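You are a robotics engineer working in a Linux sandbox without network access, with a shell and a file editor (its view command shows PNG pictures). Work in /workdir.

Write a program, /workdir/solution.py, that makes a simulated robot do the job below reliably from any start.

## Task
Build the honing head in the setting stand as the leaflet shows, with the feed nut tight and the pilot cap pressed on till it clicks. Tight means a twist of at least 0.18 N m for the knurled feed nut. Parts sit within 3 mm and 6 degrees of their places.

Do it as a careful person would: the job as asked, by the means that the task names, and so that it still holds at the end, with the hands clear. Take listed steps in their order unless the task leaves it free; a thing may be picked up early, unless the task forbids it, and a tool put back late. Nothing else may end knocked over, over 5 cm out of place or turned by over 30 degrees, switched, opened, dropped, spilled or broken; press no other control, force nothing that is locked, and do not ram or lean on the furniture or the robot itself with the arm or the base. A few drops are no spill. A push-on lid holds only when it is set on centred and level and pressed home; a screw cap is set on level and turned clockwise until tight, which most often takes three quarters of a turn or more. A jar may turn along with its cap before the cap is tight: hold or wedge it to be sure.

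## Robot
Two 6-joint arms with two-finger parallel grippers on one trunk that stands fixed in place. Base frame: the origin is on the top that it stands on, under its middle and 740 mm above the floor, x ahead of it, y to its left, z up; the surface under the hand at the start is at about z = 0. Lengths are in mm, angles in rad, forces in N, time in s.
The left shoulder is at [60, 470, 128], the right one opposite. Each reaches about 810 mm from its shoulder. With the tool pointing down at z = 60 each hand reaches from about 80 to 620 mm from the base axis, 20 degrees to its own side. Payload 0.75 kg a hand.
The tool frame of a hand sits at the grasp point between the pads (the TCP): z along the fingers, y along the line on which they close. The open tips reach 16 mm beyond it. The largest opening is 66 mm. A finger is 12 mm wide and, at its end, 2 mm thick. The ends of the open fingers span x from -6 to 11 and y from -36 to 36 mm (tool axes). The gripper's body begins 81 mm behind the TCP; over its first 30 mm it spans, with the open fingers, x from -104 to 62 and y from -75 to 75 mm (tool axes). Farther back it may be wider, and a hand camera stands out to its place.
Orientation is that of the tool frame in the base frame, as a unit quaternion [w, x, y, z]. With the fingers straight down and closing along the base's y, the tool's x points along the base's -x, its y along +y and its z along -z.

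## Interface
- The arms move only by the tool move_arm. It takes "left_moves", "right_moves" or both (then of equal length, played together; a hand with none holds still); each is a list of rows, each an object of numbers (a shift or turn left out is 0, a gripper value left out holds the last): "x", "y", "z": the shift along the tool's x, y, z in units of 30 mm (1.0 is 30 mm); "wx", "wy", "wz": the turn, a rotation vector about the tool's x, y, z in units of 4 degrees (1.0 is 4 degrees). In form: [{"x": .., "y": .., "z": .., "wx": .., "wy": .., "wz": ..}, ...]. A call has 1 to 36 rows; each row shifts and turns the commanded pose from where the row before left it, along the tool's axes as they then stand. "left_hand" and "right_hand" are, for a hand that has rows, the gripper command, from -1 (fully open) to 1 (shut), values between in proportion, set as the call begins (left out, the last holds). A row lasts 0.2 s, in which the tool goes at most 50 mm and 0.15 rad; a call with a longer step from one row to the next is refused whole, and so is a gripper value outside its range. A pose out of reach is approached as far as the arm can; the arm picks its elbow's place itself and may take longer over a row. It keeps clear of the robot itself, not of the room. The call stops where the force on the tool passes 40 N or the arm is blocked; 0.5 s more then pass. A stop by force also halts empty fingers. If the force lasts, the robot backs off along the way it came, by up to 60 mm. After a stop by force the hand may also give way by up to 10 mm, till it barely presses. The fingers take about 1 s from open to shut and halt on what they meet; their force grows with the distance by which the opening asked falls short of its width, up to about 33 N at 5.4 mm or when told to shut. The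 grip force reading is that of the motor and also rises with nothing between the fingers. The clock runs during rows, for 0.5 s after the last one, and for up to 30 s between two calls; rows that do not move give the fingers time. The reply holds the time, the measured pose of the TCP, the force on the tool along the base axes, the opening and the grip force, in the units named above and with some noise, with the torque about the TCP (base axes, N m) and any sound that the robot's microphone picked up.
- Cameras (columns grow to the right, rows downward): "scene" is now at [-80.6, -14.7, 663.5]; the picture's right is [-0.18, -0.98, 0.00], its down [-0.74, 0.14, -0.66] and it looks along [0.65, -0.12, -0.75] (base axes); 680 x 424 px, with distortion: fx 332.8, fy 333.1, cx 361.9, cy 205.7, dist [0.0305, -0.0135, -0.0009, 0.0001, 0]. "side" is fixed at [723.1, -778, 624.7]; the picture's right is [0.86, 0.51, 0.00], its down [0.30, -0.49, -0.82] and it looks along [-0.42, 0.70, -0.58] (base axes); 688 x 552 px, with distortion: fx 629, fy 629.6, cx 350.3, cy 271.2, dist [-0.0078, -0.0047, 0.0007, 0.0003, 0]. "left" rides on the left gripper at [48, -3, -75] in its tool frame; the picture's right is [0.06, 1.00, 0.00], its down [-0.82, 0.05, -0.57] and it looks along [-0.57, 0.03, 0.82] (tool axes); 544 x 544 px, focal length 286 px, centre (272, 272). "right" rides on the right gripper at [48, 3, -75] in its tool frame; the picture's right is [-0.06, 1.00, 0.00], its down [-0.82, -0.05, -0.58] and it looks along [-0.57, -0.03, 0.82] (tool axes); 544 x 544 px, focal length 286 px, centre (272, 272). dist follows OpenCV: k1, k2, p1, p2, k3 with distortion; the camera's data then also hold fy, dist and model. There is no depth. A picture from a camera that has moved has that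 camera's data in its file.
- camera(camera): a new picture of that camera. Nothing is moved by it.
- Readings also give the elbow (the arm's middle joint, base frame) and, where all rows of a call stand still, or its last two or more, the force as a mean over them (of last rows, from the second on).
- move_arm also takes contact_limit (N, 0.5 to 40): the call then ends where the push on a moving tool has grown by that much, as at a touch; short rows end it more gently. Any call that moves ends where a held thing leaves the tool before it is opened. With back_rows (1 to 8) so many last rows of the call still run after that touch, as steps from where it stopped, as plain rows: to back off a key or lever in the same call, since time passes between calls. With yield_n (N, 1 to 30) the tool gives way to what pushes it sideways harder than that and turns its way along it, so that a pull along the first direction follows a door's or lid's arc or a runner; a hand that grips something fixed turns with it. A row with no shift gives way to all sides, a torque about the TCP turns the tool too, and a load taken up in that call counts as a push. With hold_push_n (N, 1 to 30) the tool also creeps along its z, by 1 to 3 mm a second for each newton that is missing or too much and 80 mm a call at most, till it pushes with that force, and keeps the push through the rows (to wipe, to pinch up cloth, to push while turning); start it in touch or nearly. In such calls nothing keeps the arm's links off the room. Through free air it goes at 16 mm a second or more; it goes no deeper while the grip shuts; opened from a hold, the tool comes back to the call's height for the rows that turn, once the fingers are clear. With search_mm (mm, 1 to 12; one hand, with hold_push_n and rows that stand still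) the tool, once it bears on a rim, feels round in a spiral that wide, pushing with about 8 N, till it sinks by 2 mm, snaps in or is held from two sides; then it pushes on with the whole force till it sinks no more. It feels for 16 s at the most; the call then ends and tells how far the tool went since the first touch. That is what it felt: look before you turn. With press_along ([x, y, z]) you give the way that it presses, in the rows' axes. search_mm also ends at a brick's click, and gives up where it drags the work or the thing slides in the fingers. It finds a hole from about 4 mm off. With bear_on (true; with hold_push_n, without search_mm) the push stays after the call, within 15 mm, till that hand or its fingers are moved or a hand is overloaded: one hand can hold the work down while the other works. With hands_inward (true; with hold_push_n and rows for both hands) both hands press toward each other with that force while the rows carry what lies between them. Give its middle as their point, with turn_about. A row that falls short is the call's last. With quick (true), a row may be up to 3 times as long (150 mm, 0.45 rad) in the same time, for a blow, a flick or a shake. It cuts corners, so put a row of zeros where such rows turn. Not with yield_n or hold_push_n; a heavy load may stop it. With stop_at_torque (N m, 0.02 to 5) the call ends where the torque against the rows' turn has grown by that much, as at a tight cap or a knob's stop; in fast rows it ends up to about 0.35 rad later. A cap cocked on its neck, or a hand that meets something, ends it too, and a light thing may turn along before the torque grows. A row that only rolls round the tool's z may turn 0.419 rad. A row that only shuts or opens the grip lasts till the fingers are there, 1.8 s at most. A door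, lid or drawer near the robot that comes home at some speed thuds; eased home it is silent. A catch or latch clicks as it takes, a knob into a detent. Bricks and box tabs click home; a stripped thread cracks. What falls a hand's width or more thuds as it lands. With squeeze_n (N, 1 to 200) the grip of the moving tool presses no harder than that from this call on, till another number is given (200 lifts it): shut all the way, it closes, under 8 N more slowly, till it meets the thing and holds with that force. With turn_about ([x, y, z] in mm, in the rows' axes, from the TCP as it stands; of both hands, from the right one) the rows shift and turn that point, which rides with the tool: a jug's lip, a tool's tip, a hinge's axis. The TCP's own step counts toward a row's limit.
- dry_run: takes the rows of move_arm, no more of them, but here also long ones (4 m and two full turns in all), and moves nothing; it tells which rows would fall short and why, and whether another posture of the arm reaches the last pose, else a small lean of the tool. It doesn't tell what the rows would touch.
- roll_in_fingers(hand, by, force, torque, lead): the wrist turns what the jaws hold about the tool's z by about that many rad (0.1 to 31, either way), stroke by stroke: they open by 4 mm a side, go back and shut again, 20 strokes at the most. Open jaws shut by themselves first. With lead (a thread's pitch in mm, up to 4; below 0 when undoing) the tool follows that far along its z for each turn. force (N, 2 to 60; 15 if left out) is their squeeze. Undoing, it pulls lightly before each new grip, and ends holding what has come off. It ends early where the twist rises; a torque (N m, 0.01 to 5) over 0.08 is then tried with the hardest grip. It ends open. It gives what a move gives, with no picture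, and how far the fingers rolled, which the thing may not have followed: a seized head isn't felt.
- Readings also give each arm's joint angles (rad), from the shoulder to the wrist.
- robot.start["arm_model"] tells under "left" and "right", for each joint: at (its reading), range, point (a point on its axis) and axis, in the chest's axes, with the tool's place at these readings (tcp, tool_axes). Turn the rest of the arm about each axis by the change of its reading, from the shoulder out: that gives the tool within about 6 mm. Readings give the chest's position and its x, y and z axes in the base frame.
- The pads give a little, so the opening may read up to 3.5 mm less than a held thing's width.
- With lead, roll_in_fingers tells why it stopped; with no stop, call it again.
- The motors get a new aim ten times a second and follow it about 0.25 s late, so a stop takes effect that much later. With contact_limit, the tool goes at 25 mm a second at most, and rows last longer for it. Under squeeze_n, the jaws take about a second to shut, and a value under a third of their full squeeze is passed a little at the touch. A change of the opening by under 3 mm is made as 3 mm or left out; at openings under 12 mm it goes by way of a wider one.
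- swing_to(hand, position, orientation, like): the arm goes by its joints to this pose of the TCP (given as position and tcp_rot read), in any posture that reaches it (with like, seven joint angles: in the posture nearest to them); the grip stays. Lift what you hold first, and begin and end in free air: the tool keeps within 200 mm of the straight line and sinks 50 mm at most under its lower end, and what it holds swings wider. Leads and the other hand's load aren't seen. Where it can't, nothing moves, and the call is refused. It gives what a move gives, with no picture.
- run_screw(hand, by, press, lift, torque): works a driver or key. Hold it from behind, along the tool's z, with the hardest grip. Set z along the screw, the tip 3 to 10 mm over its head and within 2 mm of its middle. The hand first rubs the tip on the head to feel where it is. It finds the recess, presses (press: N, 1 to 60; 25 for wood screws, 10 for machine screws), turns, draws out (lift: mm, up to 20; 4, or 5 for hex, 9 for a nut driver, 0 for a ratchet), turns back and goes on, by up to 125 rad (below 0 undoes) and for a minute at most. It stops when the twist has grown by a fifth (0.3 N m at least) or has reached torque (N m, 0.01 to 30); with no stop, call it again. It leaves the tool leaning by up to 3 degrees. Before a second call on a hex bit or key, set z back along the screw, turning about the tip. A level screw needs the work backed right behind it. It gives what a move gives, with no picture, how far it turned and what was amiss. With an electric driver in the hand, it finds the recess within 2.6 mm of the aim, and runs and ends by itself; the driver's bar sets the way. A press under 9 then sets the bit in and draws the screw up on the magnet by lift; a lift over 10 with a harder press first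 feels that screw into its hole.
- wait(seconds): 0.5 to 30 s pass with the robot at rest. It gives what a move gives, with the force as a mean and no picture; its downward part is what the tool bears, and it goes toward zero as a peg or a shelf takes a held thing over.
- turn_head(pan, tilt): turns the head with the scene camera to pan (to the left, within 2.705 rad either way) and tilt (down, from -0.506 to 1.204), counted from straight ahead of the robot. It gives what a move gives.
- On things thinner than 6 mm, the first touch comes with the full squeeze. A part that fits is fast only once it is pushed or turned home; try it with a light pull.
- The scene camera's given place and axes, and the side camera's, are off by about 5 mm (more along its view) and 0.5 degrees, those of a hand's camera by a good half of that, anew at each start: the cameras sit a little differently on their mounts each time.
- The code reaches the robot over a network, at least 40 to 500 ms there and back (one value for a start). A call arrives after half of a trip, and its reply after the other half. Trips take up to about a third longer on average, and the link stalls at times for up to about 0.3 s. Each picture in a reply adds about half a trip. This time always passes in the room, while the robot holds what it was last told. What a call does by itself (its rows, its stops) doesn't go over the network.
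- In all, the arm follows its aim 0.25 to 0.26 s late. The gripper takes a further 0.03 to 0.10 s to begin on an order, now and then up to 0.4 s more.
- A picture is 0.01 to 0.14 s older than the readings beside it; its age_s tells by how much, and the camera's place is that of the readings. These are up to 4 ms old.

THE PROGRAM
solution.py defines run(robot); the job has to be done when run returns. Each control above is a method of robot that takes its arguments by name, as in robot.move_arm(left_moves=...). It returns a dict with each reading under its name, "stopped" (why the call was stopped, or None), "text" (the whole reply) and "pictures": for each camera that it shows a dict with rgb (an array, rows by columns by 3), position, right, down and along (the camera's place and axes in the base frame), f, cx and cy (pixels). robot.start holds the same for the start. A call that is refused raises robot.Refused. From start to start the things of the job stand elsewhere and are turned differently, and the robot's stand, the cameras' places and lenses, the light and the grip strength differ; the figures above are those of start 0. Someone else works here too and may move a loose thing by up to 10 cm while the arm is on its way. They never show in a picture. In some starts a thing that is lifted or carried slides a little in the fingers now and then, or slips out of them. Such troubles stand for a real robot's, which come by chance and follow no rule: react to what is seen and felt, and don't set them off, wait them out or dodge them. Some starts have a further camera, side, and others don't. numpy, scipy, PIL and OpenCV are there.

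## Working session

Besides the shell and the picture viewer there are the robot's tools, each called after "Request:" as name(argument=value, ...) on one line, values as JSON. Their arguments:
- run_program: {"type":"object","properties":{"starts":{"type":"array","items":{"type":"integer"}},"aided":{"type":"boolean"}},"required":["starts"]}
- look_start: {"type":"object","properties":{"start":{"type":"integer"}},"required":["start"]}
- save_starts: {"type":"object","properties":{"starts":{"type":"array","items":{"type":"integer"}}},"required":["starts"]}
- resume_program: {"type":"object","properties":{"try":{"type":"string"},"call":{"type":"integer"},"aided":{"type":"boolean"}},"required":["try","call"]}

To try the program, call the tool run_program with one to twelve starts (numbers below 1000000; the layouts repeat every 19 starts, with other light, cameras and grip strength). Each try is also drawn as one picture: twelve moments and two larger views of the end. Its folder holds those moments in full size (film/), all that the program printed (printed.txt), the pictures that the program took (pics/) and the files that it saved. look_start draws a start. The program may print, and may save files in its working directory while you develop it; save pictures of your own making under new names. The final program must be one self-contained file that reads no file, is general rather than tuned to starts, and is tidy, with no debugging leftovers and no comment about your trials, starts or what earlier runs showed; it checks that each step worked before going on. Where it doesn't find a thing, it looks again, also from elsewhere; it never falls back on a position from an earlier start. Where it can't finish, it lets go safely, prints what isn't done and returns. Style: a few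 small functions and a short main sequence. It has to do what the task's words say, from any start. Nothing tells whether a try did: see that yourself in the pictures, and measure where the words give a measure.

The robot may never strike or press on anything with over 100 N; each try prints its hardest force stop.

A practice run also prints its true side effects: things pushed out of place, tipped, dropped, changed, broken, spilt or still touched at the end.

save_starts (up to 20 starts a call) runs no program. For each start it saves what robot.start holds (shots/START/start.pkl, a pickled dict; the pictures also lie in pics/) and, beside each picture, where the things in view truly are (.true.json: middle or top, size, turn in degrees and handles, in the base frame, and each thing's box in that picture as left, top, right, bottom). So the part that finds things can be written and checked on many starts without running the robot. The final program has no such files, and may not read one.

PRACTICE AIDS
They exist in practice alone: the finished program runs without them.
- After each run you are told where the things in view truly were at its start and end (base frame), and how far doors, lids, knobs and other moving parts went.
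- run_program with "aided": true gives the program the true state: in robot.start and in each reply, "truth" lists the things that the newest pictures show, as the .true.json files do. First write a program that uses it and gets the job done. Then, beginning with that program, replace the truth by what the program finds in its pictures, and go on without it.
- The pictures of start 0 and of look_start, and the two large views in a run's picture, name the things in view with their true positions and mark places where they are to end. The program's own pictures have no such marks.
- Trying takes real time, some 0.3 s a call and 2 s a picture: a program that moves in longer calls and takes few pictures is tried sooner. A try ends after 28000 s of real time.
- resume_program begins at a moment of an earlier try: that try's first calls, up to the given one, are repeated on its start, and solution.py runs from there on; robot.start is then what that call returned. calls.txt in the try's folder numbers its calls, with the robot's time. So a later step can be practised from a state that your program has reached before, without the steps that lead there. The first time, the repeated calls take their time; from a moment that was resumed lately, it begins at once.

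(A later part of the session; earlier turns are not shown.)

```bash
cd /workdir/dev; cat src/d_arm.py src/e_calib.py src/f_cell.py
```

```text
# ---------------------------------------------------------------- arms

SIDES = {"left": 1, "right": -1}
LOWEST = np.array([-2.9, -1.75, 0.30, -2.4, 0.25, -2.97])
HIGHEST = np.array([2.9, 1.17, 2.95, 2.4, 2.12, 2.97])
STICKINESS = np.array([800, 200, 600, 30, 30, 10])
FULL_OPENING = 66


def joint_signs(side):
    return np.array([-SIDES[side], 1, 1, -SIDES[side], 1, -SIDES[side]])


def shoulder(side):
    return np.array([60, 470 * SIDES[side], 128])


def links(side, joints):
    """The poses of the elbow, the wrist and the tool."""
    a = joints * joint_signs(side)
    elbow = frame(shoulder(side), (0, 0, a[0])) @ pitch(a[1]) @ frame((59.55, 0, 300), (0, a[2], 0))
    wrist = elbow @ frame((0, 0, 300), (0, 0, a[3])) @ pitch(a[4])
    return elbow, wrist, wrist @ frame((0, 0, 199.7), (0, 0, a[5]))


def forward(side, joints):
    return links(side, joints)[2]


def backward(side, tool):
    """The joint angles that give this tool pose, or None if it is too far."""
    x, y, z = apply(tool, (0, 0, -199.7)) - shoulder(side)
    upper, kink = np.hypot(59.55, 300), np.arctan2(59.55, 300)
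    cos = (x * x + y * y + z * z - upper ** 2 - 300 ** 2) / (600 * upper)
    if abs(cos) >= 1:
        return None
    waist, bend = np.arctan2(y, x), np.arccos(cos)
    lean = np.arctan2(np.hypot(x, y), z) - np.arctan2(300 * np.sin(bend), upper + 300 * cos) - kink
    rest = inv(spin(waist) @ pitch(lean + bend + kink)) @ tool
    wrist = np.arctan2(rest[1, 2], rest[0, 2]), np.arccos(np.clip(rest[2, 2], -1, 1)), np.arctan2(rest[2, 1], -rest[2, 0])
    return np.array([waist, lean, bend + kink, *wrist]) * joint_signs(side)


def lag(joints, heading):
    """How far the joints stay behind their command: they sag under the arm's weight and stick by friction."""
    forearm = np.sin(joints[1] + joints[2])
    reach = np.sin(joints[1] + 0.2) + forearm
    return 1e-3 * (np.array([0, -12 * reach, -9 * forearm, 0, 0, 0]) + np.array([5, 4 + 6 * abs(reach), 6, 2, 2, 3]) * heading)


def between(start, end, step=25):
    """Poses along the straight way from start to end."""
    turn = untwist(inv(start) @ end)
    count = int(max(1, np.ceil(norm(turn[:3]) / step), np.ceil(norm(turn[3:]) / 0.1)))
    return [start @ twist(turn * (index + 1) / count) for index in range(count)]


class Arm:
    """One arm: its readings, its estimated joint offsets, its camera and what it holds."""

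    def __init__(self, robot, side):
        self.robot, self.side = robot, side
        self.offsets = np.zeros(6)
        self.mount, self.hold, self.heard = None, None, ""
        self.read(robot.start)
        self.start_over()

    def read(self, reply):
        """Takes over a reply's readings; the finer position reading sharpens the rounded joint angles."""
        self.reply, self.opening = reply, reply[self.side + "_opening"]
        self.push, self.heard = reply[self.side + "_ft_force"][2], self.heard + str(reply.get("heard", ""))
        self.joints = np.delete(reply[self.side + "_joint angles"], 2)
        tool = forward(self.side, self.joints)
        slopes = tool[:3, :3] @ slopes_of(lambda joints: forward(self.side, joints), self.joints)[:3]
        miss = reply[self.side + "_position"] - tool[:3, 3]
        self.joints = self.joints + slopes.T @ np.linalg.solve(slopes @ slopes.T + 1e4 * np.eye(3), miss)
        return reply

    @property
    def pose(self):
        """Where the tool truly is, as far as known."""
        return forward(self.side, self.joints + self.offsets)

    @property
    def target(self):
        """Where the tool was last sent."""
        return forward(self.side, self.goal + self.offsets)

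    def joints_for(self, pose, margin=0.0):
        """The joint readings at which the tool truly has this pose, or None."""
        joints = backward(self.side, pose)
        if joints is not None and (joints - self.offsets > LOWEST + margin).all() and (joints - self.offsets < HIGHEST - margin).all():
            return joints - self.offsets
        return None

    def call(self, control, **arguments):
        try:
            return self.read(control(**arguments))
        except self.robot.Refused as refusal:
            self.start_over()
            raise Failed(str(refusal)) from None

    def send(self, rows, **options):
        rows = [dict(zip(("x", "y", "z", "wx", "wy", "wz"), map(float, np.r_[row[:3] / 30, row[3:] / (4 * DEG)])))
                for row in rows]
        return self.call(self.robot.move_arm, **{self.side + "_moves": rows}, **options)

    def start_over(self):
        """After a stop the robot's command is about where the arm is."""
        self.goal, self.aim, self.heading, self.trim = self.joints, self.joints, np.zeros(6), np.zeros(6)
        self.adrift = True

    def follow(self, waypoints):
        """Goes through these joint readings, leading each joint by its lag."""
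        rows = []
        for joints in waypoints:
            self.heading = np.clip(self.heading + (joints - self.goal) / 0.001, -1, 1)
            self.trim = self.trim * np.exp(-np.abs(joints - self.goal).max() / 1.5)
            aim = joints + self.trim + lag(joints, self.heading)
            rows += self.rows_between(self.aim, aim)
            self.goal, self.aim = joints, aim
        for start in range(0, len(rows), 36):
            if self.send(rows[start:start + 36])["stopped"]:
                self.start_over()
                raise Failed(self.reply["stopped"])
            if "out of reach" in self.reply["text"] or start + 36 >= len(rows) and np.abs(self.joints - self.goal).max() > 0.3:
                self.swing(self.joints)
                raise Failed("the %s arm did not get where it was sent" % self.side)

    def miss(self, point):
        """How far this point of the tool lies from where it was sent."""
        return apply(self.pose, point) - apply(self.target, point)

    def learn(self, point, rise):
        """Trims the next moves by the present miss, upward by `rise` at most, mostly with the joints that stick least."""
        slopes = slopes_of(lambda joints: forward(self.side, joints) @ shift(*point), self.joints)
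        slopes = np.vstack([self.pose[:3, :3] @ slopes[:3], 70 * slopes[3:]])
        wanted = slopes @ (self.goal - self.joints)
        wanted[2] = min(wanted[2], rise)
        self.trim = self.trim + 0.7 * np.linalg.solve(slopes.T @ slopes + np.diag(STICKINESS ** 2), slopes.T @ wanted)

    def rows_between(self, start, end):
        """Rows that are short enough for the robot, and for the shoulder, which lifts a stretched or laden arm slowly."""
        step = untwist(inv(forward(self.side, start)) @ forward(self.side, end))
        lift = (start[1] - end[1]) * max(np.sin(start[1]), 0) * (3 if self.hold and self.hold.part.kind == "body" else 1)
        if norm(step[:3]) < 49 and norm(step[3:]) < 0.148 and lift < 0.05:
            return [step]
        middle = (start + end) / 2
        return self.rows_between(start, middle) + self.rows_between(middle, end)

    def joint_steps(self, start, end):
        """Even steps from one posture to another, each short enough for one row."""
        poses = [forward(self.side, joints) for joints in np.linspace(start, end, 7)]
        moves = np.array([untwist(inv(a) @ b) for a, b in zip(poses, poses[1:])])
        count = int(np.ceil(6 * max(norm(moves[:, :3]).max() / 38, norm(moves[:, 3:]).max() / 0.125)))
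        return np.linspace(start, end, count + 1)[1:]

    def line(self, pose, step=25):
        """Moves the tool straight to this pose, `step` mm in each row."""
        waypoints = [self.joints_for(each, -0.06) for each in between(self.target, pose, step)]
        if any(joints is None for joints in waypoints):
            raise Failed("the %s arm cannot reach there" % self.side)
        self.follow(waypoints)

    def glide(self, pose, point, step=10, tolerance=np.inf):
        """Moves straight to the pose, trimmed by the last miss, and again while the point misses sideways."""
        for _ in range(6):
            self.learn(point, abs(pose[2, 3] - self.target[2, 3]))
            self.line(pose, step)
            say("   glide", self.miss(point), self.reply[self.side + "_ft_force"])  #DBG
            if norm(self.miss(point) * (1, 1, 0.4 * (self.miss(point)[2] > 0))) < tolerance:
                break

    def swing(self, joints):
        """Goes to these joint readings from any posture, on a way of the robot's own choice."""
        aim = joints + lag(joints, 0)
        tool = forward(self.side, aim)
        self.call(self.robot.swing_to, hand=self.side, position=tool[:3, 3].tolist(), like=np.insert(aim, 2, 0).tolist(),
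                  orientation=np.roll(Rotation.from_matrix(tool[:3, :3]).as_quat(), 1).tolist())
        self.start_over()
        if not self.reply["stopped"]:
            self.goal, self.aim, self.adrift = joints, aim, False

    def roll(self, angle, step=0.4, **options):
        """Turns the last joint alone, clockwise seen from the wrist. Tells whether it was stopped."""
        count, last = int(np.ceil(abs(angle) / step)), np.eye(6)[5]
        self.goal, self.aim = (joints + last * angle * joint_signs(self.side) for joints in (self.goal, self.aim))
        if self.send([last * angle / count] * count, **options)["stopped"]:
            self.start_over()
        say("   roll", float(angle), float(self.joints[5]), self.reply[self.side + "_torque"], self.opening, bool(self.reply["stopped"]))  #DBG
        return bool(self.reply["stopped"])

    def grip(self, opening):
        """Sets the fingers' opening; 0 shuts them on what lies between."""
        command = float(np.clip(1 - 2 * opening / FULL_OPENING, -1, 1))
        if self.send([np.zeros(6)] * 2, **{self.side + "_hand": command})["stopped"]:
            self.start_over()
        say("   grip", opening, self.opening, self.reply[self.side + "_grasp_force"])  #DBG

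    def look(self):
        """A picture from the hand's camera, placed by the calibration."""
        picture = self.robot.camera(camera=self.side)["pictures"][self.side]
        view = View(picture)
        view.joints, view.tool = self.joints, self.pose
        if self.mount is None:
            self.mount = inv(view.tool) @ view.pose
        view.pose = view.tool @ self.mount
        view.blockers = [Thing("fingers", view.tool, fingers_shape(round(self.opening, 1)))]
        keep_picture(view, picture, self.side)  #DBG
        return view

    def calibrate_camera(self):
        """Finds the camera's true place on the hand from where it sees the fingers."""
        self.mount, self.offsets = None, np.zeros(6)
        view = self.look()
        fingers, view.blockers = view.blockers[0], []
        fit = locate(view, fingers, carry_over(spread(3, 3, 3, 0.3, 0.3, 0.3), inv(self.mount)), samples=20)
        if fit.score < 0.3:
            raise Failed("the %s camera does not show the fingers" % self.side)
        self.mount = inv(fit.pose) @ view.pose
        say("mount", self.side, fit.score, self.mount[:3, 3])  #DBG


# ---------------------------------------------------------------- calibration

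class Calibration:
    """A Kalman filter over both arms' joint offsets and camera mounts and the fixtures' places."""

    ARM_DOUBT = np.r_[np.array([0.6, 0.8, 0.8, 2.5, 2.5, 2.5]) * DEG, 0.5, 0.5, 0.8, np.array([0.25, 0.25, 0.25]) * DEG]
    FIXTURE_DOUBT = np.array([12, 12, 0.5, 0.1 * DEG, 0.1 * DEG, 2 * DEG])
    POSTURE_DOUBT = 0.04 * DEG
    PICTURE_DOUBT = spread(0.5, 0.5, 0.5, 0.15, 0.15, 0.15)

    def __init__(self, arms, fixtures):
        self.arms, self.fixtures = arms, fixtures
        self.mounts = [arm.mount for arm in arms]
        self.places = [fixture.pose for fixture in fixtures]
        self.cov = np.diag(np.square(np.r_[np.tile(self.ARM_DOUBT, len(arms)), np.tile(self.FIXTURE_DOUBT, len(fixtures))]))
        self.state = np.zeros(len(self.cov))

    def arm_part(self, arm):
        return 12 * self.arms.index(arm) + np.arange(12)

    def fixture_part(self, fixture):
        return 12 * len(self.arms) + 6 * self.fixtures.index(fixture) + np.arange(6)

    def camera(self, arm, joints, values):
        return forward(arm.side, joints + values[:6]) @ self.mounts[self.arms.index(arm)] @ twist(values[6:12])

    def place(self, view, arm):
        """Gives the view its camera's best known pose and the doubt in it."""
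        part = self.arm_part(arm)
        slopes = slopes_of(lambda values: self.camera(arm, view.joints, values), self.state[part])
        view.doubt = slopes @ self.cov[np.ix_(part, part)] @ slopes.T + self.PICTURE_DOUBT
        view.pose = self.camera(arm, view.joints, self.state[part])
        view.tool = view.blockers[0].pose = view.pose @ inv(arm.mount)

    def sight(self, arm, view, fixture, others, least_score=0.42):
        """Fits the fixture in the view and learns from it. Tells whether it was seen."""
        part = np.r_[self.arm_part(arm), self.fixture_part(fixture)]
        self.cov[part[:6], part[:6]] += self.POSTURE_DOUBT ** 2

        def seen(values):
            return inv(self.camera(arm, view.joints, values)) @ self.places[self.fixtures.index(fixture)] @ twist(values[12:])

        slopes = slopes_of(seen, self.state[part])
        noise = carry_over(self.PICTURE_DOUBT, seen(self.state[part]))
        expected = slopes @ self.cov[np.ix_(part, part)] @ slopes.T + noise
        fit = locate(view, fixture, 3 * expected, others, samples=24)
        if fit.score < least_score or fit.count < 80:
            return False
        noise = noise + np.linalg.inv(fit.info + np.linalg.inv(100 * expected))
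        odd = surprise(fit.pose, fixture.pose, expected + noise)
        say("   sight", fixture.kind, float(odd))  #DBG
        if odd > 60:
            return False
        measured, state = inv(view.pose) @ fit.pose, self.state
        for _ in range(3):
            slopes = np.zeros((6, len(state)))
            slopes[:, part] = slopes_of(seen, state[part])
            gain = self.cov @ slopes.T @ np.linalg.inv(slopes @ self.cov @ slopes.T + noise * max(1, odd / 12))
            state = self.state + gain @ (untwist(inv(seen(state[part])) @ measured) + slopes @ (state - self.state))
        self.state, self.cov = state, self.cov - gain @ slopes @ self.cov
        self.cov = (self.cov + self.cov.T) / 2
        for each, mount in zip(self.arms, self.mounts):
            each.offsets, each.mount = state[self.arm_part(each)[:6]], mount @ twist(state[self.arm_part(each)[6:]])
        for each, place in zip(self.fixtures, self.places):
            each.pose = place @ twist(state[self.fixture_part(each)])
        self.place(view, arm)
        return True


# ---------------------------------------------------------------- the work place

PARKED = np.array([0.15, -0.45, 1.7, 0, 1.75, 0.15])
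UPWARD = np.array([0, -1, 0, 0, 1, 0])


def pointing(azimuth, tilt):
    """The tool's turn for fingers that point down and lean by `tilt` towards the azimuth."""
    return spin(azimuth) @ pitch(np.pi - tilt)


class Cell:
    """The arms, the things round them, and moves that keep clear of those things."""

    def __init__(self, robot):
        self.robot = robot
        self.arms = [Arm(robot, side) for side in SIDES]
        self.things = {"robot": Thing("robot", np.eye(4))}
        self.calibration, self.floor, self.retrying = None, 0, False

    @property
    def table(self):
        """The table round the stand, with a wall at its far edge."""
        return Thing("table", level(self.things["stand"].pose) if "stand" in self.things else shift(300))

    def whim(self):
        """A random cost that makes a further try differ from the one that failed."""
        return 1.5 * RANDOM.random() * self.retrying

    def others(self, *things):
        """Everything that stands somewhere, but these."""
        held = [arm.hold.part for arm in self.arms if arm.hold]
        return [thing for thing in self.things.values() if thing not in things and thing not in held]

    def gap(self, arm, joints, opening, ignore=(), hold=None, within=30):
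        """How far the arm at these joints, with what it holds, keeps from everything and from its shoulder's axis."""
        elbow, wrist, tool = links(arm.side, joints + arm.offsets)
        points, radii = hand_balls(round(opening))
        points = np.vstack([apply(tool, points), np.linspace(elbow[:3, 3], wrist[:3, 3], 8)])
        radii = np.r_[radii, [42] * 8]
        if hold:
            carried = apply(tool @ hold.pose, hold.part.shape.corners)
            points, radii = np.vstack([points, carried]), np.r_[radii, np.zeros(len(carried))]
        least = min(within, (points[:, 2] - radii).min() - self.floor, norm((wrist[:3, 3] - shoulder(arm.side))[:2]) - 50,
                    WALL - (apply(inv(self.table.pose), points)[:, 0] + radii).max())
        for thing in self.others(*ignore):
            least = thing.shape.gap(apply(inv(thing.pose), points), radii, least)
        return least

    def route_is_clear(self, arm, waypoints, margin):
        """Whether the way keeps the margin; close to its ends it may be as tight as they are."""
        def gap(joints):
            return self.gap(arm, joints, arm.opening, hold=arm.hold)

        tips = np.array([forward(arm.side, joints)[:3, 3] for joints in waypoints])
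        needed = np.minimum(gap(waypoints[0]) + 0.2 * norm(tips - tips[0]), gap(waypoints[-1]) + 0.2 * norm(tips - tips[-1]))
        return all(gap(waypoints[index]) >= min(margin, needed[index] - 1) for index in RANDOM.permutation(len(tips)))

    def route(self, arm, goal, margin):
        """Waypoints of a clear way to these joint readings, or None."""
        start = arm.goal
        detours = [[]] + [[start + a * UPWARD, goal + b * UPWARD]
                          for a, b in sorted(itertools.product((0, 0.15, 0.3, 0.5), repeat=2), key=sum)[1:]]
        detours += [[via + 0.3 * UPWARD + RANDOM.normal(0, 0.3, 6) for via in (start, goal)] for _ in range(60)]
        for vias in detours:
            corners = [start, *(np.clip(via, LOWEST, HIGHEST) for via in vias), goal]
            waypoints = np.vstack([start] + [arm.joint_steps(a, b) for a, b in zip(corners, corners[1:])])
            if self.route_is_clear(arm, waypoints, margin):
                return [*waypoints[1:], goal]
        return None

    def travel(self, arm, goal, margin=22):
        """Takes the arm to these joint readings on a way that is clear, with the other arm parked."""
        for other in self.arms:
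            if other is not arm and other.goal is not PARKED and goal is not PARKED:
                self.travel(other, PARKED)
        waypoints = goal is not None and (self.route(arm, goal, margin) or self.route(arm, goal, margin / 2))
        if not waypoints:
            raise Failed("no clear way for the %s arm" % arm.side)
        say("   travel", arm.side, len(waypoints), goal)  #DBG
        arm.follow(waypoints)

    def park(self):
        for arm in self.arms:
            if arm.goal is not PARKED:
                self.travel(arm, PARKED)
            if arm.adrift:
                arm.swing(PARKED)

    def look(self, arm, kinds=FIXTURES):
        """A view from the hand that also improves the calibration on these fixtures; what is seated on one goes along with it."""
        view = arm.look()
        self.calibration.place(view, arm)
        if arm.hold:
            view.blockers.append(arm.hold.part.at(view.tool @ arm.hold.pose))
        riders = [(thing, inv(thing.base.pose) @ thing.pose) for thing in self.others() if thing.base]
        for fixture in sorted((self.things[kind] for kind in kinds), key=lambda each: view.scale_at(each.middle)):
            if view.shows(fixture.middle) and view.scale_at(fixture.middle) > 0.7 and (fixture.exact or len(kinds) == 1):
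                view.sighted = self.calibration.sight(arm, view, fixture, self.others(fixture))
                fixture.exact |= view.sighted
                for thing, seat in riders:
                    thing.pose = thing.base.pose @ seat
        view.balance(self.table, self.others())
        return view

    def viewpoints(self, arm, target, distances, margin=25):
        """Joint readings from which the hand's camera looks at the target."""
        options = itertools.product(np.arange(0, 360, 30) * DEG, np.array([-20, 0, 25, 45]) * DEG, distances)
        found = (arm.joints_for(shift(*target) @ pointing(azimuth, tilt) @ shift(10, 0, -distance), 0.1)
                 for azimuth, tilt, distance in options)
        return [joints for joints in found if joints is not None and abs(joints[3]) < 1.2 and abs(joints[5]) < 2
                and self.gap(arm, joints, FULL_OPENING, within=margin) >= margin]

    def calibrate(self, arm, kinds):
        """Looks at these fixtures one after the other, each time in a posture unlike the earlier ones."""
        used = []
        for kind in kinds:
            options = self.viewpoints(arm, self.things[kind].middle, (200, 240, 290))
            for _ in range(min(4, len(options))):
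                joints = max(options, key=lambda each: min([norm((each - old) * (2, 2, 2, 1.5, 1.5, 0.7)) for old in used] + [1.6])
                             - 0.25 * np.abs(each - arm.joints).max() - 0.1 * abs(each[5])
                             - norm(forward(arm.side, each)[:3, 3] - self.things[kind].middle) / 200)
                used.append(joints)
                self.travel(arm, joints, 28)
                if self.look(arm, [kind]).sighted:
                    break
            else:
                if kind in ("stand", "rack") and options:
                    raise Failed("the %s hand cannot make out the %s" % (arm.side, kind))
```

```bash
cd /workdir/dev; cat src/g_plan.py src/h0_colour.py 
```

```text
# ---------------------------------------------------------------- choosing grasps

TIP = np.array([3.0, 0, 16])
BACK_OFF = 45
FEET = {"cone": 54, "cup": 84, "spring": 104, "washer": 122, "nut": 134.5, "cap": 148}
RELEASES = {"cone": 8, "cup": 4, "spring": 6, "washer": 3, "nut": 0, "cap": 1}


def turns(step):
    return [spin(angle * DEG) for angle in range(0, 360, step)]


class Grasp:
    """The tool's pose in a part's frame, the part's width between the fingers, and how much is lost by choosing it."""

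    def __init__(self, point, azimuth, tilt, depth, width, cost):
        self.tool = shift(*point) @ pointing(azimuth * DEG, tilt * DEG) @ shift(*(depth * np.eye(3)[2] - TIP))
        self.point, self.azimuth, self.width, self.cost = point, azimuth, width, cost


def upright_grasps(height, depth, width, step=15):
    """Grasps across the axis at this height, with the finger tips `depth` beyond it."""
    return [Grasp((0, 0, height), azimuth, tilt, depth, width, abs(tilt) / 25 + (tilt < 0))
            for azimuth in range(0, 360, step) for tilt in (0, 12, 25, 40, 55, -15, -30, -45)]


def lying_grasps(point, room, width, azimuths=range(0, 360, 15)):
    """Grasps for a part that lies; no corner of the finger tips goes more than `room` below the point."""
    return [Grasp(point, azimuth, tilt, min((room - 5 * np.cos(tilt * DEG)) / np.sin(tilt * DEG), 8), width, 2 + tilt / 45)
            for azimuth in azimuths for tilt in (42, 52, 62, 74, 90)]


def stone_grasps():
    grasps = lying_grasps((2.2, 0, 43), 3.8, 7, [180]) + lying_grasps((0, 0, 40), 3.2, 11.45, [104, 256])
    for tilt in (45, 38, 52, 30, 20, 0, -30, -45, 62):
        cost = abs(tilt - 45) / 30
        grasps += [Grasp((-4.3, 0, 56), azimuth, tilt, 6, 11.8, cost) for azimuth in (0, 180)]
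        grasps += [Grasp((-2.83, 0, 57.5), azimuth, tilt, 2, 5.9, cost + 1) for azimuth in (90, 270)]
    return grasps


GRASPS = {"body": upright_grasps(75, 7, 42, 90) + lying_grasps((0, 0, 64), 18, 42),
          "stone": stone_grasps(),
          "cone": upright_grasps(44, 6, 16.8) + lying_grasps((0, 0, 41), 6.2, 16.8),
          "cup": upright_grasps(9, 5, 45),
          "spring": upright_grasps(10, 5, 16) + lying_grasps((0, 0, 10), 6, 16),
          "washer": upright_grasps(4, 2.8, 26),
          "nut": upright_grasps(8, 4.5, 32),
          "cap": upright_grasps(8, 4.5, 18) + lying_grasps((0, 0, 8), 6.5, 18)}


class Job:
    """The seats on an anchor that a part may go to, and the heights over them where it hovers, enters and is let go."""

    def __init__(self, anchor, seats, hover, entry, release):
        self.anchor, self.seats, self.hover, self.entry, self.release = anchor, seats, hover, entry, release
        self.heights = np.linspace(hover, release, 5)

    def only(self, seats):
        return Job(self.anchor, seats, self.hover, self.entry, self.release)

    def still_free(self, cell, part):
        """The job without the seats in which another part of this kind sits."""
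        taken = [thing.pose[:3, 3] for thing in cell.others(part) if thing.kind == part.kind and thing.base]
        return self.only([seat for seat in self.seats if all(norm(apply(self.anchor.pose, seat[:3, 3]) - foot) > 6 for foot in taken)])


def job_for(cell, part):
    """Where the part belongs in the head."""
    stand, body, cone = (cell.things[kind] for kind in ("stand", "body", "cone"))
    if part.kind == "body":
        return Job(stand, [shift(z=16) @ turn for turn in turns(90)], 55, 26, 0)
    if part.kind == "stone":
        return Job(body, [turn @ shift(17.6, 0, 32.5) for turn in turns(90)], 95, 53.5, 12).still_free(cell, part)
    foot = FEET[part.kind]
    axis, entry = ((inv(body.pose) @ cone.pose)[:2, 3], 12) if part.kind == "cup" else ((0, 0), 156 - foot)
    return Job(body, [shift(*axis, foot) @ turn for turn in turns(15)], 181 - foot, entry, RELEASES[part.kind])


def pockets_for(cell, part):
    """The rack's free pockets, if the part is a stone."""
    seats = [shift(0, y, POCKET_FLOOR) @ turn for y in POCKETS for turn in turns(90) if part.kind == "stone"]
    return Job(cell.things["rack"], seats, 45, 20, 1).still_free(cell, part)


def stopovers(cell, part, most=None):
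    """Jobs that set the part down on its way: in a pocket, or standing or lying on a free spot of the table."""
    pockets, room = pockets_for(cell, part), 55 + 0.6 * part.shape.middle[2]
    yield from (pockets.only([seat]) for seat in pockets.seats)
    spots = [spot for spot in grid(range(150, 451, 50), range(-400, 401, 50), [0]) if all(
        thing.shape.gap(apply(inv(thing.pose), [spot + (0, 0, 5)]), np.zeros(1), room) >= room for thing in cell.others(part))]
    ways = [turns(15)] * (part.kind != "stone")
    ways += [[resting(part.kind, yaw, 90, *rest) for rest in LYING[part.kind]] for yaw in range(0, 360, 30) if part.kind in LYING]
    for spot in sorted(spots, key=lambda spot: norm(spot - part.middle) + norm(spot - cell.things["stand"].middle) / 2)[:most:2]:
        yield from (Job(cell.things["robot"], [shift(*spot) @ pose for pose in poses], 40, 10, -1.5) for poses in ways)


def strain(joints):
    """A cost for postures that are close to a joint's limit or far from the wrist's middle."""
    room = np.minimum(joints - LOWEST, HIGHEST - joints)
    return 4 * np.maximum(0.25 - room, 0).sum() + 0.2 * abs(joints[3]) + 0.15 * abs(joints[5])


def rate(cell, arm, stages, part, ceiling, slack=0):
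    """The cost of taking these (tool pose, opening) stages; infinite if one is out of reach or touches something."""
    postures = []
    for tool, _ in stages:
        postures.append(arm.joints_for(tool, 0.03 - 0.03 * slack))
        if postures[-1] is None or np.abs(postures[-1] - postures[-2:][0]).max() > 1.2:
            return np.inf
    cost, gap = max(map(strain, postures)), 12
    for joints, (_, opening) in zip(postures, stages):
        if cost + 6 / gap - 0.5 >= ceiling:
            return np.inf
        gap = min(gap, cell.gap(arm, joints, opening, [part], within=gap) + slack)
        if gap < 0.4:
            return np.inf
    return cost + 6 / gap - 0.5


def wide_for(grasp):
    return min(grasp.width + 14, FULL_OPENING)


def pick_cost(cell, arm, part, grasp, ceiling=np.inf):
    tool = part.pose @ grasp.tool
    if tool[2, 2] > -0.3 or abs(tool[2, 1]) > 0.65:
        return np.inf
    cost = grasp.cost + 6 * abs(tool[2, 1]) + 3 * max(tool[2, 2] + 0.55, 0) + cell.whim()
    stages = [(tool @ shift(z=-back), wide_for(grasp)) for back in (0, 15, 30, BACK_OFF)] + [(shift(z=50) @ tool, grasp.width)]
    return cost + rate(cell, arm, stages, part, ceiling - cost) if cost < ceiling else np.inf


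def best_seat(cell, arm, part, grasp_tool, width, job, slack=0):
    """The cost of the cheapest of the job's seats for a part that is held like this, and that seat."""
    best = (np.inf, None)
    for seat in job.seats:
        tools = [shift(z=height) @ job.anchor.pose @ seat @ grasp_tool for height in job.heights]
        stages = [(tool, width) for tool in tools] + [(tools[-1] @ shift(z=-back), width + 5) for back in (0, 15, BACK_OFF)]
        best = min(best, (rate(cell, arm, stages, part, best[0], slack), seat), key=first)
    return best


def best_grasp(cell, part, job):
    """The cost, the arm and the grasp that serve best both to pick the part up and to take it to a seat."""
    best, seat_costs = (np.inf, None, None), {}
    for grasp, arm in itertools.product(sorted(GRASPS[part.kind], key=lambda each: each.cost), cell.arms):
        cost = pick_cost(cell, arm, part, grasp, best[0])
        if cost < best[0]:
            alike = (arm, grasp.azimuth % SYMMETRY[part.kind], *grasp.tool[2].round(3))
            if alike not in seat_costs:
                seat_costs[alike] = best_seat(cell, arm, part, grasp.tool, grasp.width, job)[0]
            best = min(best, (cost + seat_costs[alike], arm, grasp), key=first)
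    return best


def relay(cell, part, job):
    """The stopover that serves best for a part that cannot be taken straight to its seat."""
    def cost(stop):
        there, pose = best_grasp(cell, part, stop)[0], part.pose
        if there < np.inf:
            part.pose = stop.anchor.pose @ stop.seats[0]
            onward = best_grasp(cell, part, job)[0]
            there += onward if onward < np.inf else best_grasp(cell, part, pockets_for(cell, part))[0] + 30
            part.pose = pose
        return there + 10 * (stop.anchor.kind != "rack")

    best = (np.inf, None)
    for stop in stopovers(cell, part, 5):
        if best[0] > 10 + 8 * (part.kind != "stone") or stop.anchor.kind == "rack":
            best = min(best, (cost(stop), stop), key=first)
    if best[1] is None:
        raise Failed("no grasp fits it")
    return best[1]


def next_move(cell, parts, job):
    """The part to move next and its job; stones are shared out so that as many slots as can be are in direct reach."""
    shares = [job.only([seat]) for seat in job.seats] if parts[0].kind == "stone" else [job]
    costs = np.array([[min(best_grasp(cell, part, share)[0], 100) for share in shares] for part in parts])
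    row, column = min(zip(*linear_sum_assignment(costs)), key=lambda pair: costs[pair])
    return parts[row], shares[column] if costs[row, column] < 100 else relay(cell, parts[row], job)


# ---------------------------------------------------------------- spotting things by their colours

HUES = {"stand": (180, 25, 0.1), "spring": (121, 25, 0.15), "washer": (-73, 8, 0.15), "cone": (-56, 9, 0.15),
        "cap": (-33, 11, 0.35), "stone": (-27, 15, 0.1)}


def ramp(values, low, high):
    return np.clip((values - low) / (high - low), 0, 1)


def likeness(view, kind):
    """How much each pixel has the colour of things of this kind (0 to 1)."""
    red, green, blue = cv2.split(view.tones)
    tint = red - green + 0.03 + 1j * (blue - green - 0.06)
    if kind in HUES:
        hue, width, least = HUES[kind]
        return np.exp(-0.5 * (np.angle(tint * np.exp(-1j * hue * DEG)) / (width * DEG)) ** 2) * ramp(np.abs(tint), least, 2 * least)
    shade = ramp(green, -0.6, -1.1) if kind == "cup" else np.minimum(ramp(blue - red, 0.04, 0.17) + ramp(green, -0.2, -0.6), 1)
    return shade * ramp(np.abs(tint), 0.35, 0.2)


def evidence_for(view, kind, others):
    """The likeness on the table, apart from what the other things explain."""
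    explained = view.silhouette([thing for thing in others + view.blockers if kind not in HUES or thing.kind not in FIXTURES])
    return np.float32(likeness(view, kind) * (view.on_table > cv2.dilate(explained, np.ones((1 if kind in HUES else 3,) * 2))))


def on_skin(view, thing, solid, evidence, others):
    """The evidence at those points on one of the thing's solids that the camera sees."""
    skin = thing.shape.skins[solid]
    pixels = np.round(view.project(skin[thing.in_sight(skin, view.pose[:3, 3], others + view.blockers)], thing.pose)).astype(int)
    columns, rows = pixels[((pixels >= 0) & (pixels < view.size)).all(1)].T
    return evidence[rows, columns]


def contrast(view, thing, evidence, within, edges=1.5):
    """Slides the thing by up to `within` mm to where it suits the evidence and the edges best. Returns the score and the thing."""
    scale = view.scale_at(thing.middle)
    if not view.shows(thing.middle, 0):
        return 0, thing
    corners, reach, rim = view.project(thing.shape.corners, thing.pose), min(round(within * scale), MARGIN), round(1 + 4 * scale)
    corner = np.floor(corners.min(0)) - rim
    size = np.clip(corners.max(0) + rim + 2 - corner, 1, 700).astype(int)
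    inside = view.silhouette([thing], corner, size).astype(np.float32)
    ring = cv2.dilate(inside, np.ones((2 * rim + 1,) * 2)) - inside
    window = cv2.warpAffine(evidence, np.c_[np.eye(2), reach - corner], size + 2 * reach)
    scores = cv2.matchTemplate(window, inside / max(inside.sum(), 1) - ring / max(ring.sum(), 1), cv2.TM_CCORR)
    points, normals = view.visible(thing, [])
    if len(points) > 12:
        step = len(points) // 100 + 1
        scores += edges * view.votes(view.project(points[::step], thing.pose), normals[::step], reach)
    _, score, _, offset = cv2.minMaxLoc(scores)
    middle = view.point_at(view.project(thing.middle) + offset - reach, thing.middle[2])
    return score, thing.at(shift(*middle - thing.middle) @ thing.pose)


def set_at(view, pixel, thing):
    """The thing, slid sideways to where its middle is seen at the pixel."""
    return thing.at(shift(*view.point_at(pixel, thing.middle[2]) - thing.middle) @ thing.pose)


def spot(view, kind, evidence, count=9):
    """Where on the table things of this kind may be, as (score, thing), the likeliest first."""
    width = np.prod(np.ptp(SHAPES[kind].corners, axis=0)[:2]) ** 0.5 / 3
    blur = width * view.scale_at(view.point_at(view.centre, 0))
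    blobs = cv2.GaussianBlur(evidence, (0, 0), blur) - cv2.GaussianBlur(evidence, (0, 0), 2.5 * blur)
    peaks = np.argwhere((blobs > 0.02) & (blobs == cv2.dilate(blobs, np.ones((int(3 * blur) | 1,) * 2))))[:, ::-1]
    things = [Thing(kind, pose) for pose in upright_poses(kind) + lying_poses(kind)[:24]]
    found = [max((contrast(view, set_at(view, pixel, thing), evidence, 2 * width + 5) for thing in things), key=first)
             for pixel in sorted(peaks, key=lambda pixel: -blobs[pixel[1], pixel[0]])[:count]]
    return sorted(found, key=first, reverse=True)
```

```bash
cd /workdir/dev; cat src/h_find.py src/j_main.py
```

```text
# ---------------------------------------------------------------- measuring how a part rests

LEAST_SCORE = {"body": 0.3, "stone": 0.35, "cone": 0.28, "cup": 0.3, "spring": 0.2, "washer": 0.28, "nut": 0.22, "cap": 0.3}
CONVINCING = 0.7


def colour_match(sights, others, seated):
    """How well the colours suit these (view, thing, evidence) sights.

    A loose grey thing has to stand out from the table, and a stone's carrier must not have the abrasive's colour.
    """
    def share(solid, unseen):
        return np.concatenate([[unseen] * 4] + [on_skin(view, thing, solid, likeness(view, kind) if seated else evidence, others)
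                                                for view, thing, evidence in sights]).mean()

    kind = sights[0][1].kind
    if seated or kind in HUES:
        return share(0, 0.4) - (share(1, 0) if kind == "stone" else 0)
    return np.mean([contrast(*sight, 0, 0)[0] for sight in sights])


class Stance:
    """A guess at how a part rests, with its doubt (sideways, height, tilt, yaw, roll) and a handicap for rarer ways."""

    def __init__(self, thing, doubt, handicap=0.0, job=None, seat=None):
        self.thing, self.cov, self.handicap, self.job, self.seat = thing, doubt_about(thing, *doubt), handicap, job, seat

    def fit(self, views, evidences, others):
        """Fits the guess to one view after the other and rates it."""
        thing, cov, fits, sights = self.thing, self.cov, [], []
        for view, evidence in zip(views, evidences):
            doubt = doubt_in(view, thing.pose)
            fit = locate(view, thing, cov + doubt, others, samples=8)
            fits.append(fit)
            sights.append((view, thing.at(fit.pose), evidence))
            gain = cov @ np.linalg.inv(cov + doubt)
            thing = thing.at(thing.pose @ twist(gain @ untwist(inv(thing.pose) @ fit.pose)))
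            cov = cov - gain @ (cov + doubt - np.linalg.inv(np.linalg.inv(cov + doubt) + fit.info)) @ gain.T
        edges = sum(fit.score * fit.count for fit in fits) / (10 + sum(fit.count for fit in fits))
        colour = colour_match(sights, others, self.job)
        self.thing, self.score = thing, edges + 0.3 * colour - self.handicap
        self.detail = np.r_[[fit.score for fit in fits], edges, colour]  #DBG
        if not self.job:
            self.score -= 0.04 * np.clip(abs(rest_gap(thing, others)) - 1, 0, 6)
        self.seen = edges > LEAST_SCORE[thing.kind] and colour > 0.22
        return self

    @property
    def seated(self):
        return self.job and self.thing.pose[2, 3] < self.seat[2, 3] + 3 and self.thing.pose[2, 2] > np.cos(6 * DEG)


def doubt_about(thing, sideways, height, tilt, yaw, roll):
    """The covariance of a thing's pose from doubts about its middle, in mm and degrees."""
    cov = carry_over(spread(sideways, sideways, height, tilt, tilt, yaw), shift(*-thing.middle) @ thing.pose)
    return cov + spread(0, 0, 0, 0, 0, 0 if thing.kind in ROUND else roll)


def rest_gap(thing, others):
    """How far the thing floats over everything else, or sinks into it."""
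    points = apply(thing.pose, thing.shape.points)
    return min([points[:, 2].min()] + [other.shape.gap(apply(inv(other.pose), points), np.zeros(len(points)))
                                       for other in others if other.exact])


def tops_near(cell, point, reach):
    """The heights of the table and of the fixtures' flat tops near the point."""
    return {0} | {hull[:, 2].max() for kind in FIXTURES for hull in SHAPES[kind].hulls if np.ptp(hull, axis=0)[:2].min() > 14
                  and (np.abs(apply(inv(cell.things[kind].pose), point) - hull.mean(0)) - np.ptp(hull, axis=0) / 2)[:2].max() < reach}


def seat_stances(part, job, seats):
    """The part sitting in one of these seats of the job, or stuck on its way down to it."""
    for seat in (job.anchor.pose @ seat for seat in seats):
        lean = 1.5 if part.kind == "stone" else 0.05
        yield Stance(part.at(seat), (0.7, 0.3, lean, 0.01, 2.5), 0, job, seat)
        for height in np.arange(7, job.entry, 12):
            yield Stance(part.at(shift(z=height) @ seat), (1.5, 4, 8 if part.kind in ROUND else 2, 0.01, 2.5), 0.07, job, seat)


def free_stances(cell, part, views, evidences):
    """The part standing, lying or leaning near where it is thought to be: the likeliest guesses for each in turn."""
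    tops, pixel = tops_near(cell, part.middle, 25 + part.shape.middle[2] / 2), views[0].project(part.middle)
    for poses, doubt, handicap in ((upright_poses, (2.5, 0.2, 0.05, 0.01, 6), 0), (lying_poses, (3, 0.2, 0.5, 7, 6), 0.04),
                                   (leaning_poses, (4, 4, 9, 9, 12), 0.08))[:2 + (len(tops) > 1)]:
        guesses = (set_at(views[0], pixel, part.at(shift(z=top) @ pose)) for top in tops for pose in poses(part.kind))
        slid = [contrast(views[0], guess, evidences[0], 32) for guess in guesses]
        rated = [(score + contrast(views[1], thing, evidences[1], 5)[0], thing) for score, thing in slid]
        yield [Stance(thing, doubt, handicap) for _, thing in sorted(rated, key=first, reverse=True)[:4]]


def measure(cell, part, views, seated, freely=True, least=0.38):
    """Takes over the stance that suits the views best: one of the seated ones, or a free one. Tells whether any does."""
    others, fitted = cell.others(part), []
    evidences = [evidence_for(view, part.kind, others) for view in views]
    for stances in itertools.chain([seated], free_stances(cell, part, views, evidences) if freely else []):
        fitted += [stance for stance in stances if stance.fit(views, evidences, others).seen and stance.score > least]
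        say_stances(part, stances)  #DBG
        if any(stance.score > CONVINCING for stance in fitted):
            break
    if fitted:
        best = max(fitted, key=lambda stance: stance.score)
        part.pose, part.exact = best.thing.pose, True
        part.base = (best.job.anchor.base or best.job.anchor) if best.seated else None
        say("measured", part.kind, float(best.score), part.middle, part.pose[:3, 2], part.base and part.base.kind); truth(part.kind)  #DBG
    return bool(fitted)


def seen_share(thing, eye, others):
    """About how much of what the thing can show of its colour is seen from the eye."""
    return len(thing.in_sight(thing.shape.skins[0][:60], eye, others)) / 25


def look_at(cell, thing, earlier=(), distance=95):
    """A view of the thing from above, from a direction unlike those of the earlier views."""
    def cost(option):
        arm, joints = option
        eye = (forward(arm.side, joints + arm.offsets) @ arm.mount)[:3, 3]
        ray, *old_rays = ((each - thing.middle) / norm(each - thing.middle) for each in [eye] + [view.pose[:3, 3] for view in earlier])
        effort = strain(joints) + 0.3 * np.abs(joints - arm.joints).max() + norm(thing.middle - shoulder(arm.side)) / 600
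        return (effort + norm(eye - thing.middle) / 150 + 6 * sum(max(0.55 - norm(ray - old), 0) for old in old_rays)
                + 2 * abs(ray[2] - 0.85) - 4 * min(seen_share(thing, eye, cell.others(thing)), 0.8) + cell.whim())

    distances = distance + 0.75 * thing.shape.middle[2] + np.array([0, 40, 90])
    options = [(arm, joints) for arm in cell.arms for joints in cell.viewpoints(arm, thing.middle, distances)]
    for arm, joints in sorted(options, key=cost)[:5]:
        if cell.route(arm, joints, 28):
            cell.travel(arm, joints, 28)
            return cell.look(arm)
    return None


def examine(cell, part):
    """Measures from two sides how and where the part rests, and its loose neighbours too. Tells whether it is there."""
    seated = [stance for job in (job_for(cell, part), pockets_for(cell, part))
              for stance in seat_stances(part, job, job.seats[:None if part.kind == "stone" else 1])
              if norm((stance.thing.middle - part.middle)[:2]) < 30]
    views = [look_at(cell, part)]
    views.append(views[0] and look_at(cell, part, views))
    if not all(views) or not measure(cell, part, views, seated):
        return False
    for thing in cell.others(part):
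        if thing.kind in LOOSE and not thing.exact and norm((thing.middle - part.middle)[:2]) < 125:
            measure(cell, thing, views, [], least=0.55)
    return True


# ---------------------------------------------------------------- searching the table

HEAD_TURNS = ((-0.1, 0.97), (-0.5, 1.15), (0.3, 1.1))
NOWHERE = shift(z=5000)
LOOSE = ("cap", "spring", "cone", "washer", "cup", "body", "nut")


def head_view(cell, pan, tilt):
    """A picture from the head's camera with the arms out of the way, set right by the stand once that is known."""
    cell.park()
    cell.robot.turn_head(pan=pan, tilt=tilt)
    picture = cell.robot.camera(camera="scene")["pictures"]["scene"]
    view, stand = View(picture), cell.things.get("stand")
    keep_picture(view, picture, "scene")  #DBG
    if stand and stand.exact:
        fit = locate(view, stand, 2 * doubt_in(view, stand.pose), cell.others(stand))
        if fit.score > 0.3:
            view.pose = stand.pose @ inv(fit.pose) @ view.pose
    view.balance(cell.table, cell.others())
    return view


def find_fixtures(cell, view):
    """Starts the list of things anew with the leaflet, the fixtures and the stones in the rack's pockets."""
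    things = cell.things = {"robot": cell.things["robot"]}
    guesses = [shift(*place) for place in grid(range(400, 721, 80), range(-300, 301, 150), [0])]
    fit = locate(view, Thing("leaflet", guesses[0]), spread(35, 70, 1, 0.3, 0.3, 7), cell.others(), guesses, samples=6)
    if fit.score < 0.3:
        raise Failed("the leaflet is not in sight")
    things["leaflet"] = Thing("leaflet", level(fit.pose))
    for kind in FIXTURES:
        found = spot(view, kind, evidence_for(view, kind, cell.others()))
        if not found:
            raise Failed("the %s is not in sight" % kind)
        thing = found[0][1]
        things[kind] = thing.at(level(locate(view, thing, spread(4, 4, 0.1, 0.1, 0.1, 5), cell.others()).pose))
        view.balance(cell.table, cell.others())
        for y in POCKETS if kind == "rack" else ():
            stone = things["stone %d" % y] = Thing("stone", things[kind].pose @ shift(0, y, POCKET_FLOOR) @ spin(np.pi))
            stone.base = things[kind]
    things.update({kind: Thing(kind, NOWHERE) for kind in LOOSE})


def survey(cell, view):
    """Notes where the view shows the loose things, unless it agrees with what is known."""
    leaflet = cell.things["leaflet"]
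    fit = locate(view, leaflet, spread(30, 30, 1, 0.3, 0.3, 5), cell.others(leaflet))
    if fit.score > 0.4:
        leaflet.pose = level(fit.pose)
    for part in cell.others():
        if part.pose is NOWHERE or part.kind in LEAST_SCORE and not part.base and seen_share(part, view.pose[:3, 3], cell.others(part)) > 0.6:
            evidence = evidence_for(view, part.kind, cell.others(part))
            for score, thing in spot(view, part.kind, evidence)[:1]:
                if score > max(contrast(view, part, evidence, 8)[0] + 0.2, 0.5) and norm(thing.middle - part.middle) > 25 * part.exact:
                    part.pose, part.exact = thing.pose, False
                    say("spotted", part.kind, float(score), part.middle); truth(part.kind)  #DBG


def overviews(cell, near):
    """Views of the table from the head, then of one patch after the other from a hand, the nearest first."""
    for turn in HEAD_TURNS:
        yield head_view(cell, *turn)
    for patch in sorted(grid((90, 270, 450), range(-480, 400, 170), [0]), key=lambda patch: norm(patch - near)):
        yield look_at(cell, Thing("cup", shift(*patch)), distance=190)


def leads(cell, part):
    """Poses at which the part may be: where it was last seen, then whatever looks like it in the overviews."""
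    tried = [part.middle]
    if part.pose is not NOWHERE:
        yield part.pose
    for view in filter(None, overviews(cell, tried[0])):
        for score, thing in spot(view, part.kind, evidence_for(view, part.kind, cell.others(part)))[:3]:
            if score > 0.55 and norm(np.array(tried) - thing.middle).min() > 25:
                tried.append(thing.middle)
                yield thing.pose


def find(cell, part):
    """Looks for the part until a hand's camera has measured it. The hands stay high while the tall body may be anywhere."""
    cell.floor = 160 * (part.kind == "body")
    if not part.base:
        survey(cell, head_view(cell, *HEAD_TURNS[0]))
    for pose in leads(cell, part):
        part.pose, part.exact = pose, False
        if examine(cell, part):
            cell.floor = 0
            return
        part.base = None
    part.pose = NOWHERE
    raise Failed("it is nowhere to be seen")


# ---------------------------------------------------------------- the job

def prepare(cell):
    """Finds everything on the table and calibrates the hands' cameras and the arms."""
    for arm in cell.arms:
        arm.grip(FULL_OPENING)
        arm.swing(PARKED)
        arm.calibrate_camera()
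    view = head_view(cell, *HEAD_TURNS[0] + RANDOM.normal(0, 0.1, 2) * cell.retrying)
    find_fixtures(cell, view)
    survey(cell, view)
    cell.calibration, cell.floor = Calibration(cell.arms, [cell.things[kind] for kind in FIXTURES]), 160
    left, right = cell.arms
    cell.calibrate(right, ["stand", "stand", "strip", "stand"])
    cell.calibrate(left, ["stand", "rack", "holder", "rack"])
    return cell.things["stand"].exact and cell.things["rack"].exact


def persist(cell, name, step):
    """Repeats the step until it has worked. Tells whether it has."""
    cell.retrying = False
    for _ in range(10):
        try:
            if cell.retrying:
                free_hands(cell)
            if step(cell):
                checkpoint(cell, name)  #DBG
                return True
            checkpoint(cell, "again")  #DBG
        except Failed as trouble:
            print("%s: %s" % (name, trouble))
            cell.retrying = True
            stamp("TROUBLE", trouble); checkpoint(cell, "trouble")  #DBG
    return False


def withdraw(cell):
    cell.park()
    return True


def setting(kind):
    return "setting in the " + kind, functools.partial(install, kind=kind)


STEPS = [("finding the things", prepare), setting("body"), *[setting("stone")] * 4, setting("cone"), setting("cup"),
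         setting("spring"), setting("washer"), setting("nut"), ("tightening the nut", tighten), setting("cap"),
         ("pressing the cap on", press_cap)]


def run(robot):
    robot = Spy(robot)  #DBG
    cell = Cell(robot)
    undone = list(itertools.dropwhile(lambda step: persist(cell, *step), STEPS))
    if undone:
        persist(cell, "letting go", lambda cell: free_hands(cell) or True)
    persist(cell, "withdrawing", withdraw)
    print("not done: " + ", ".join(name for name, _ in undone) if undone else "done")
```

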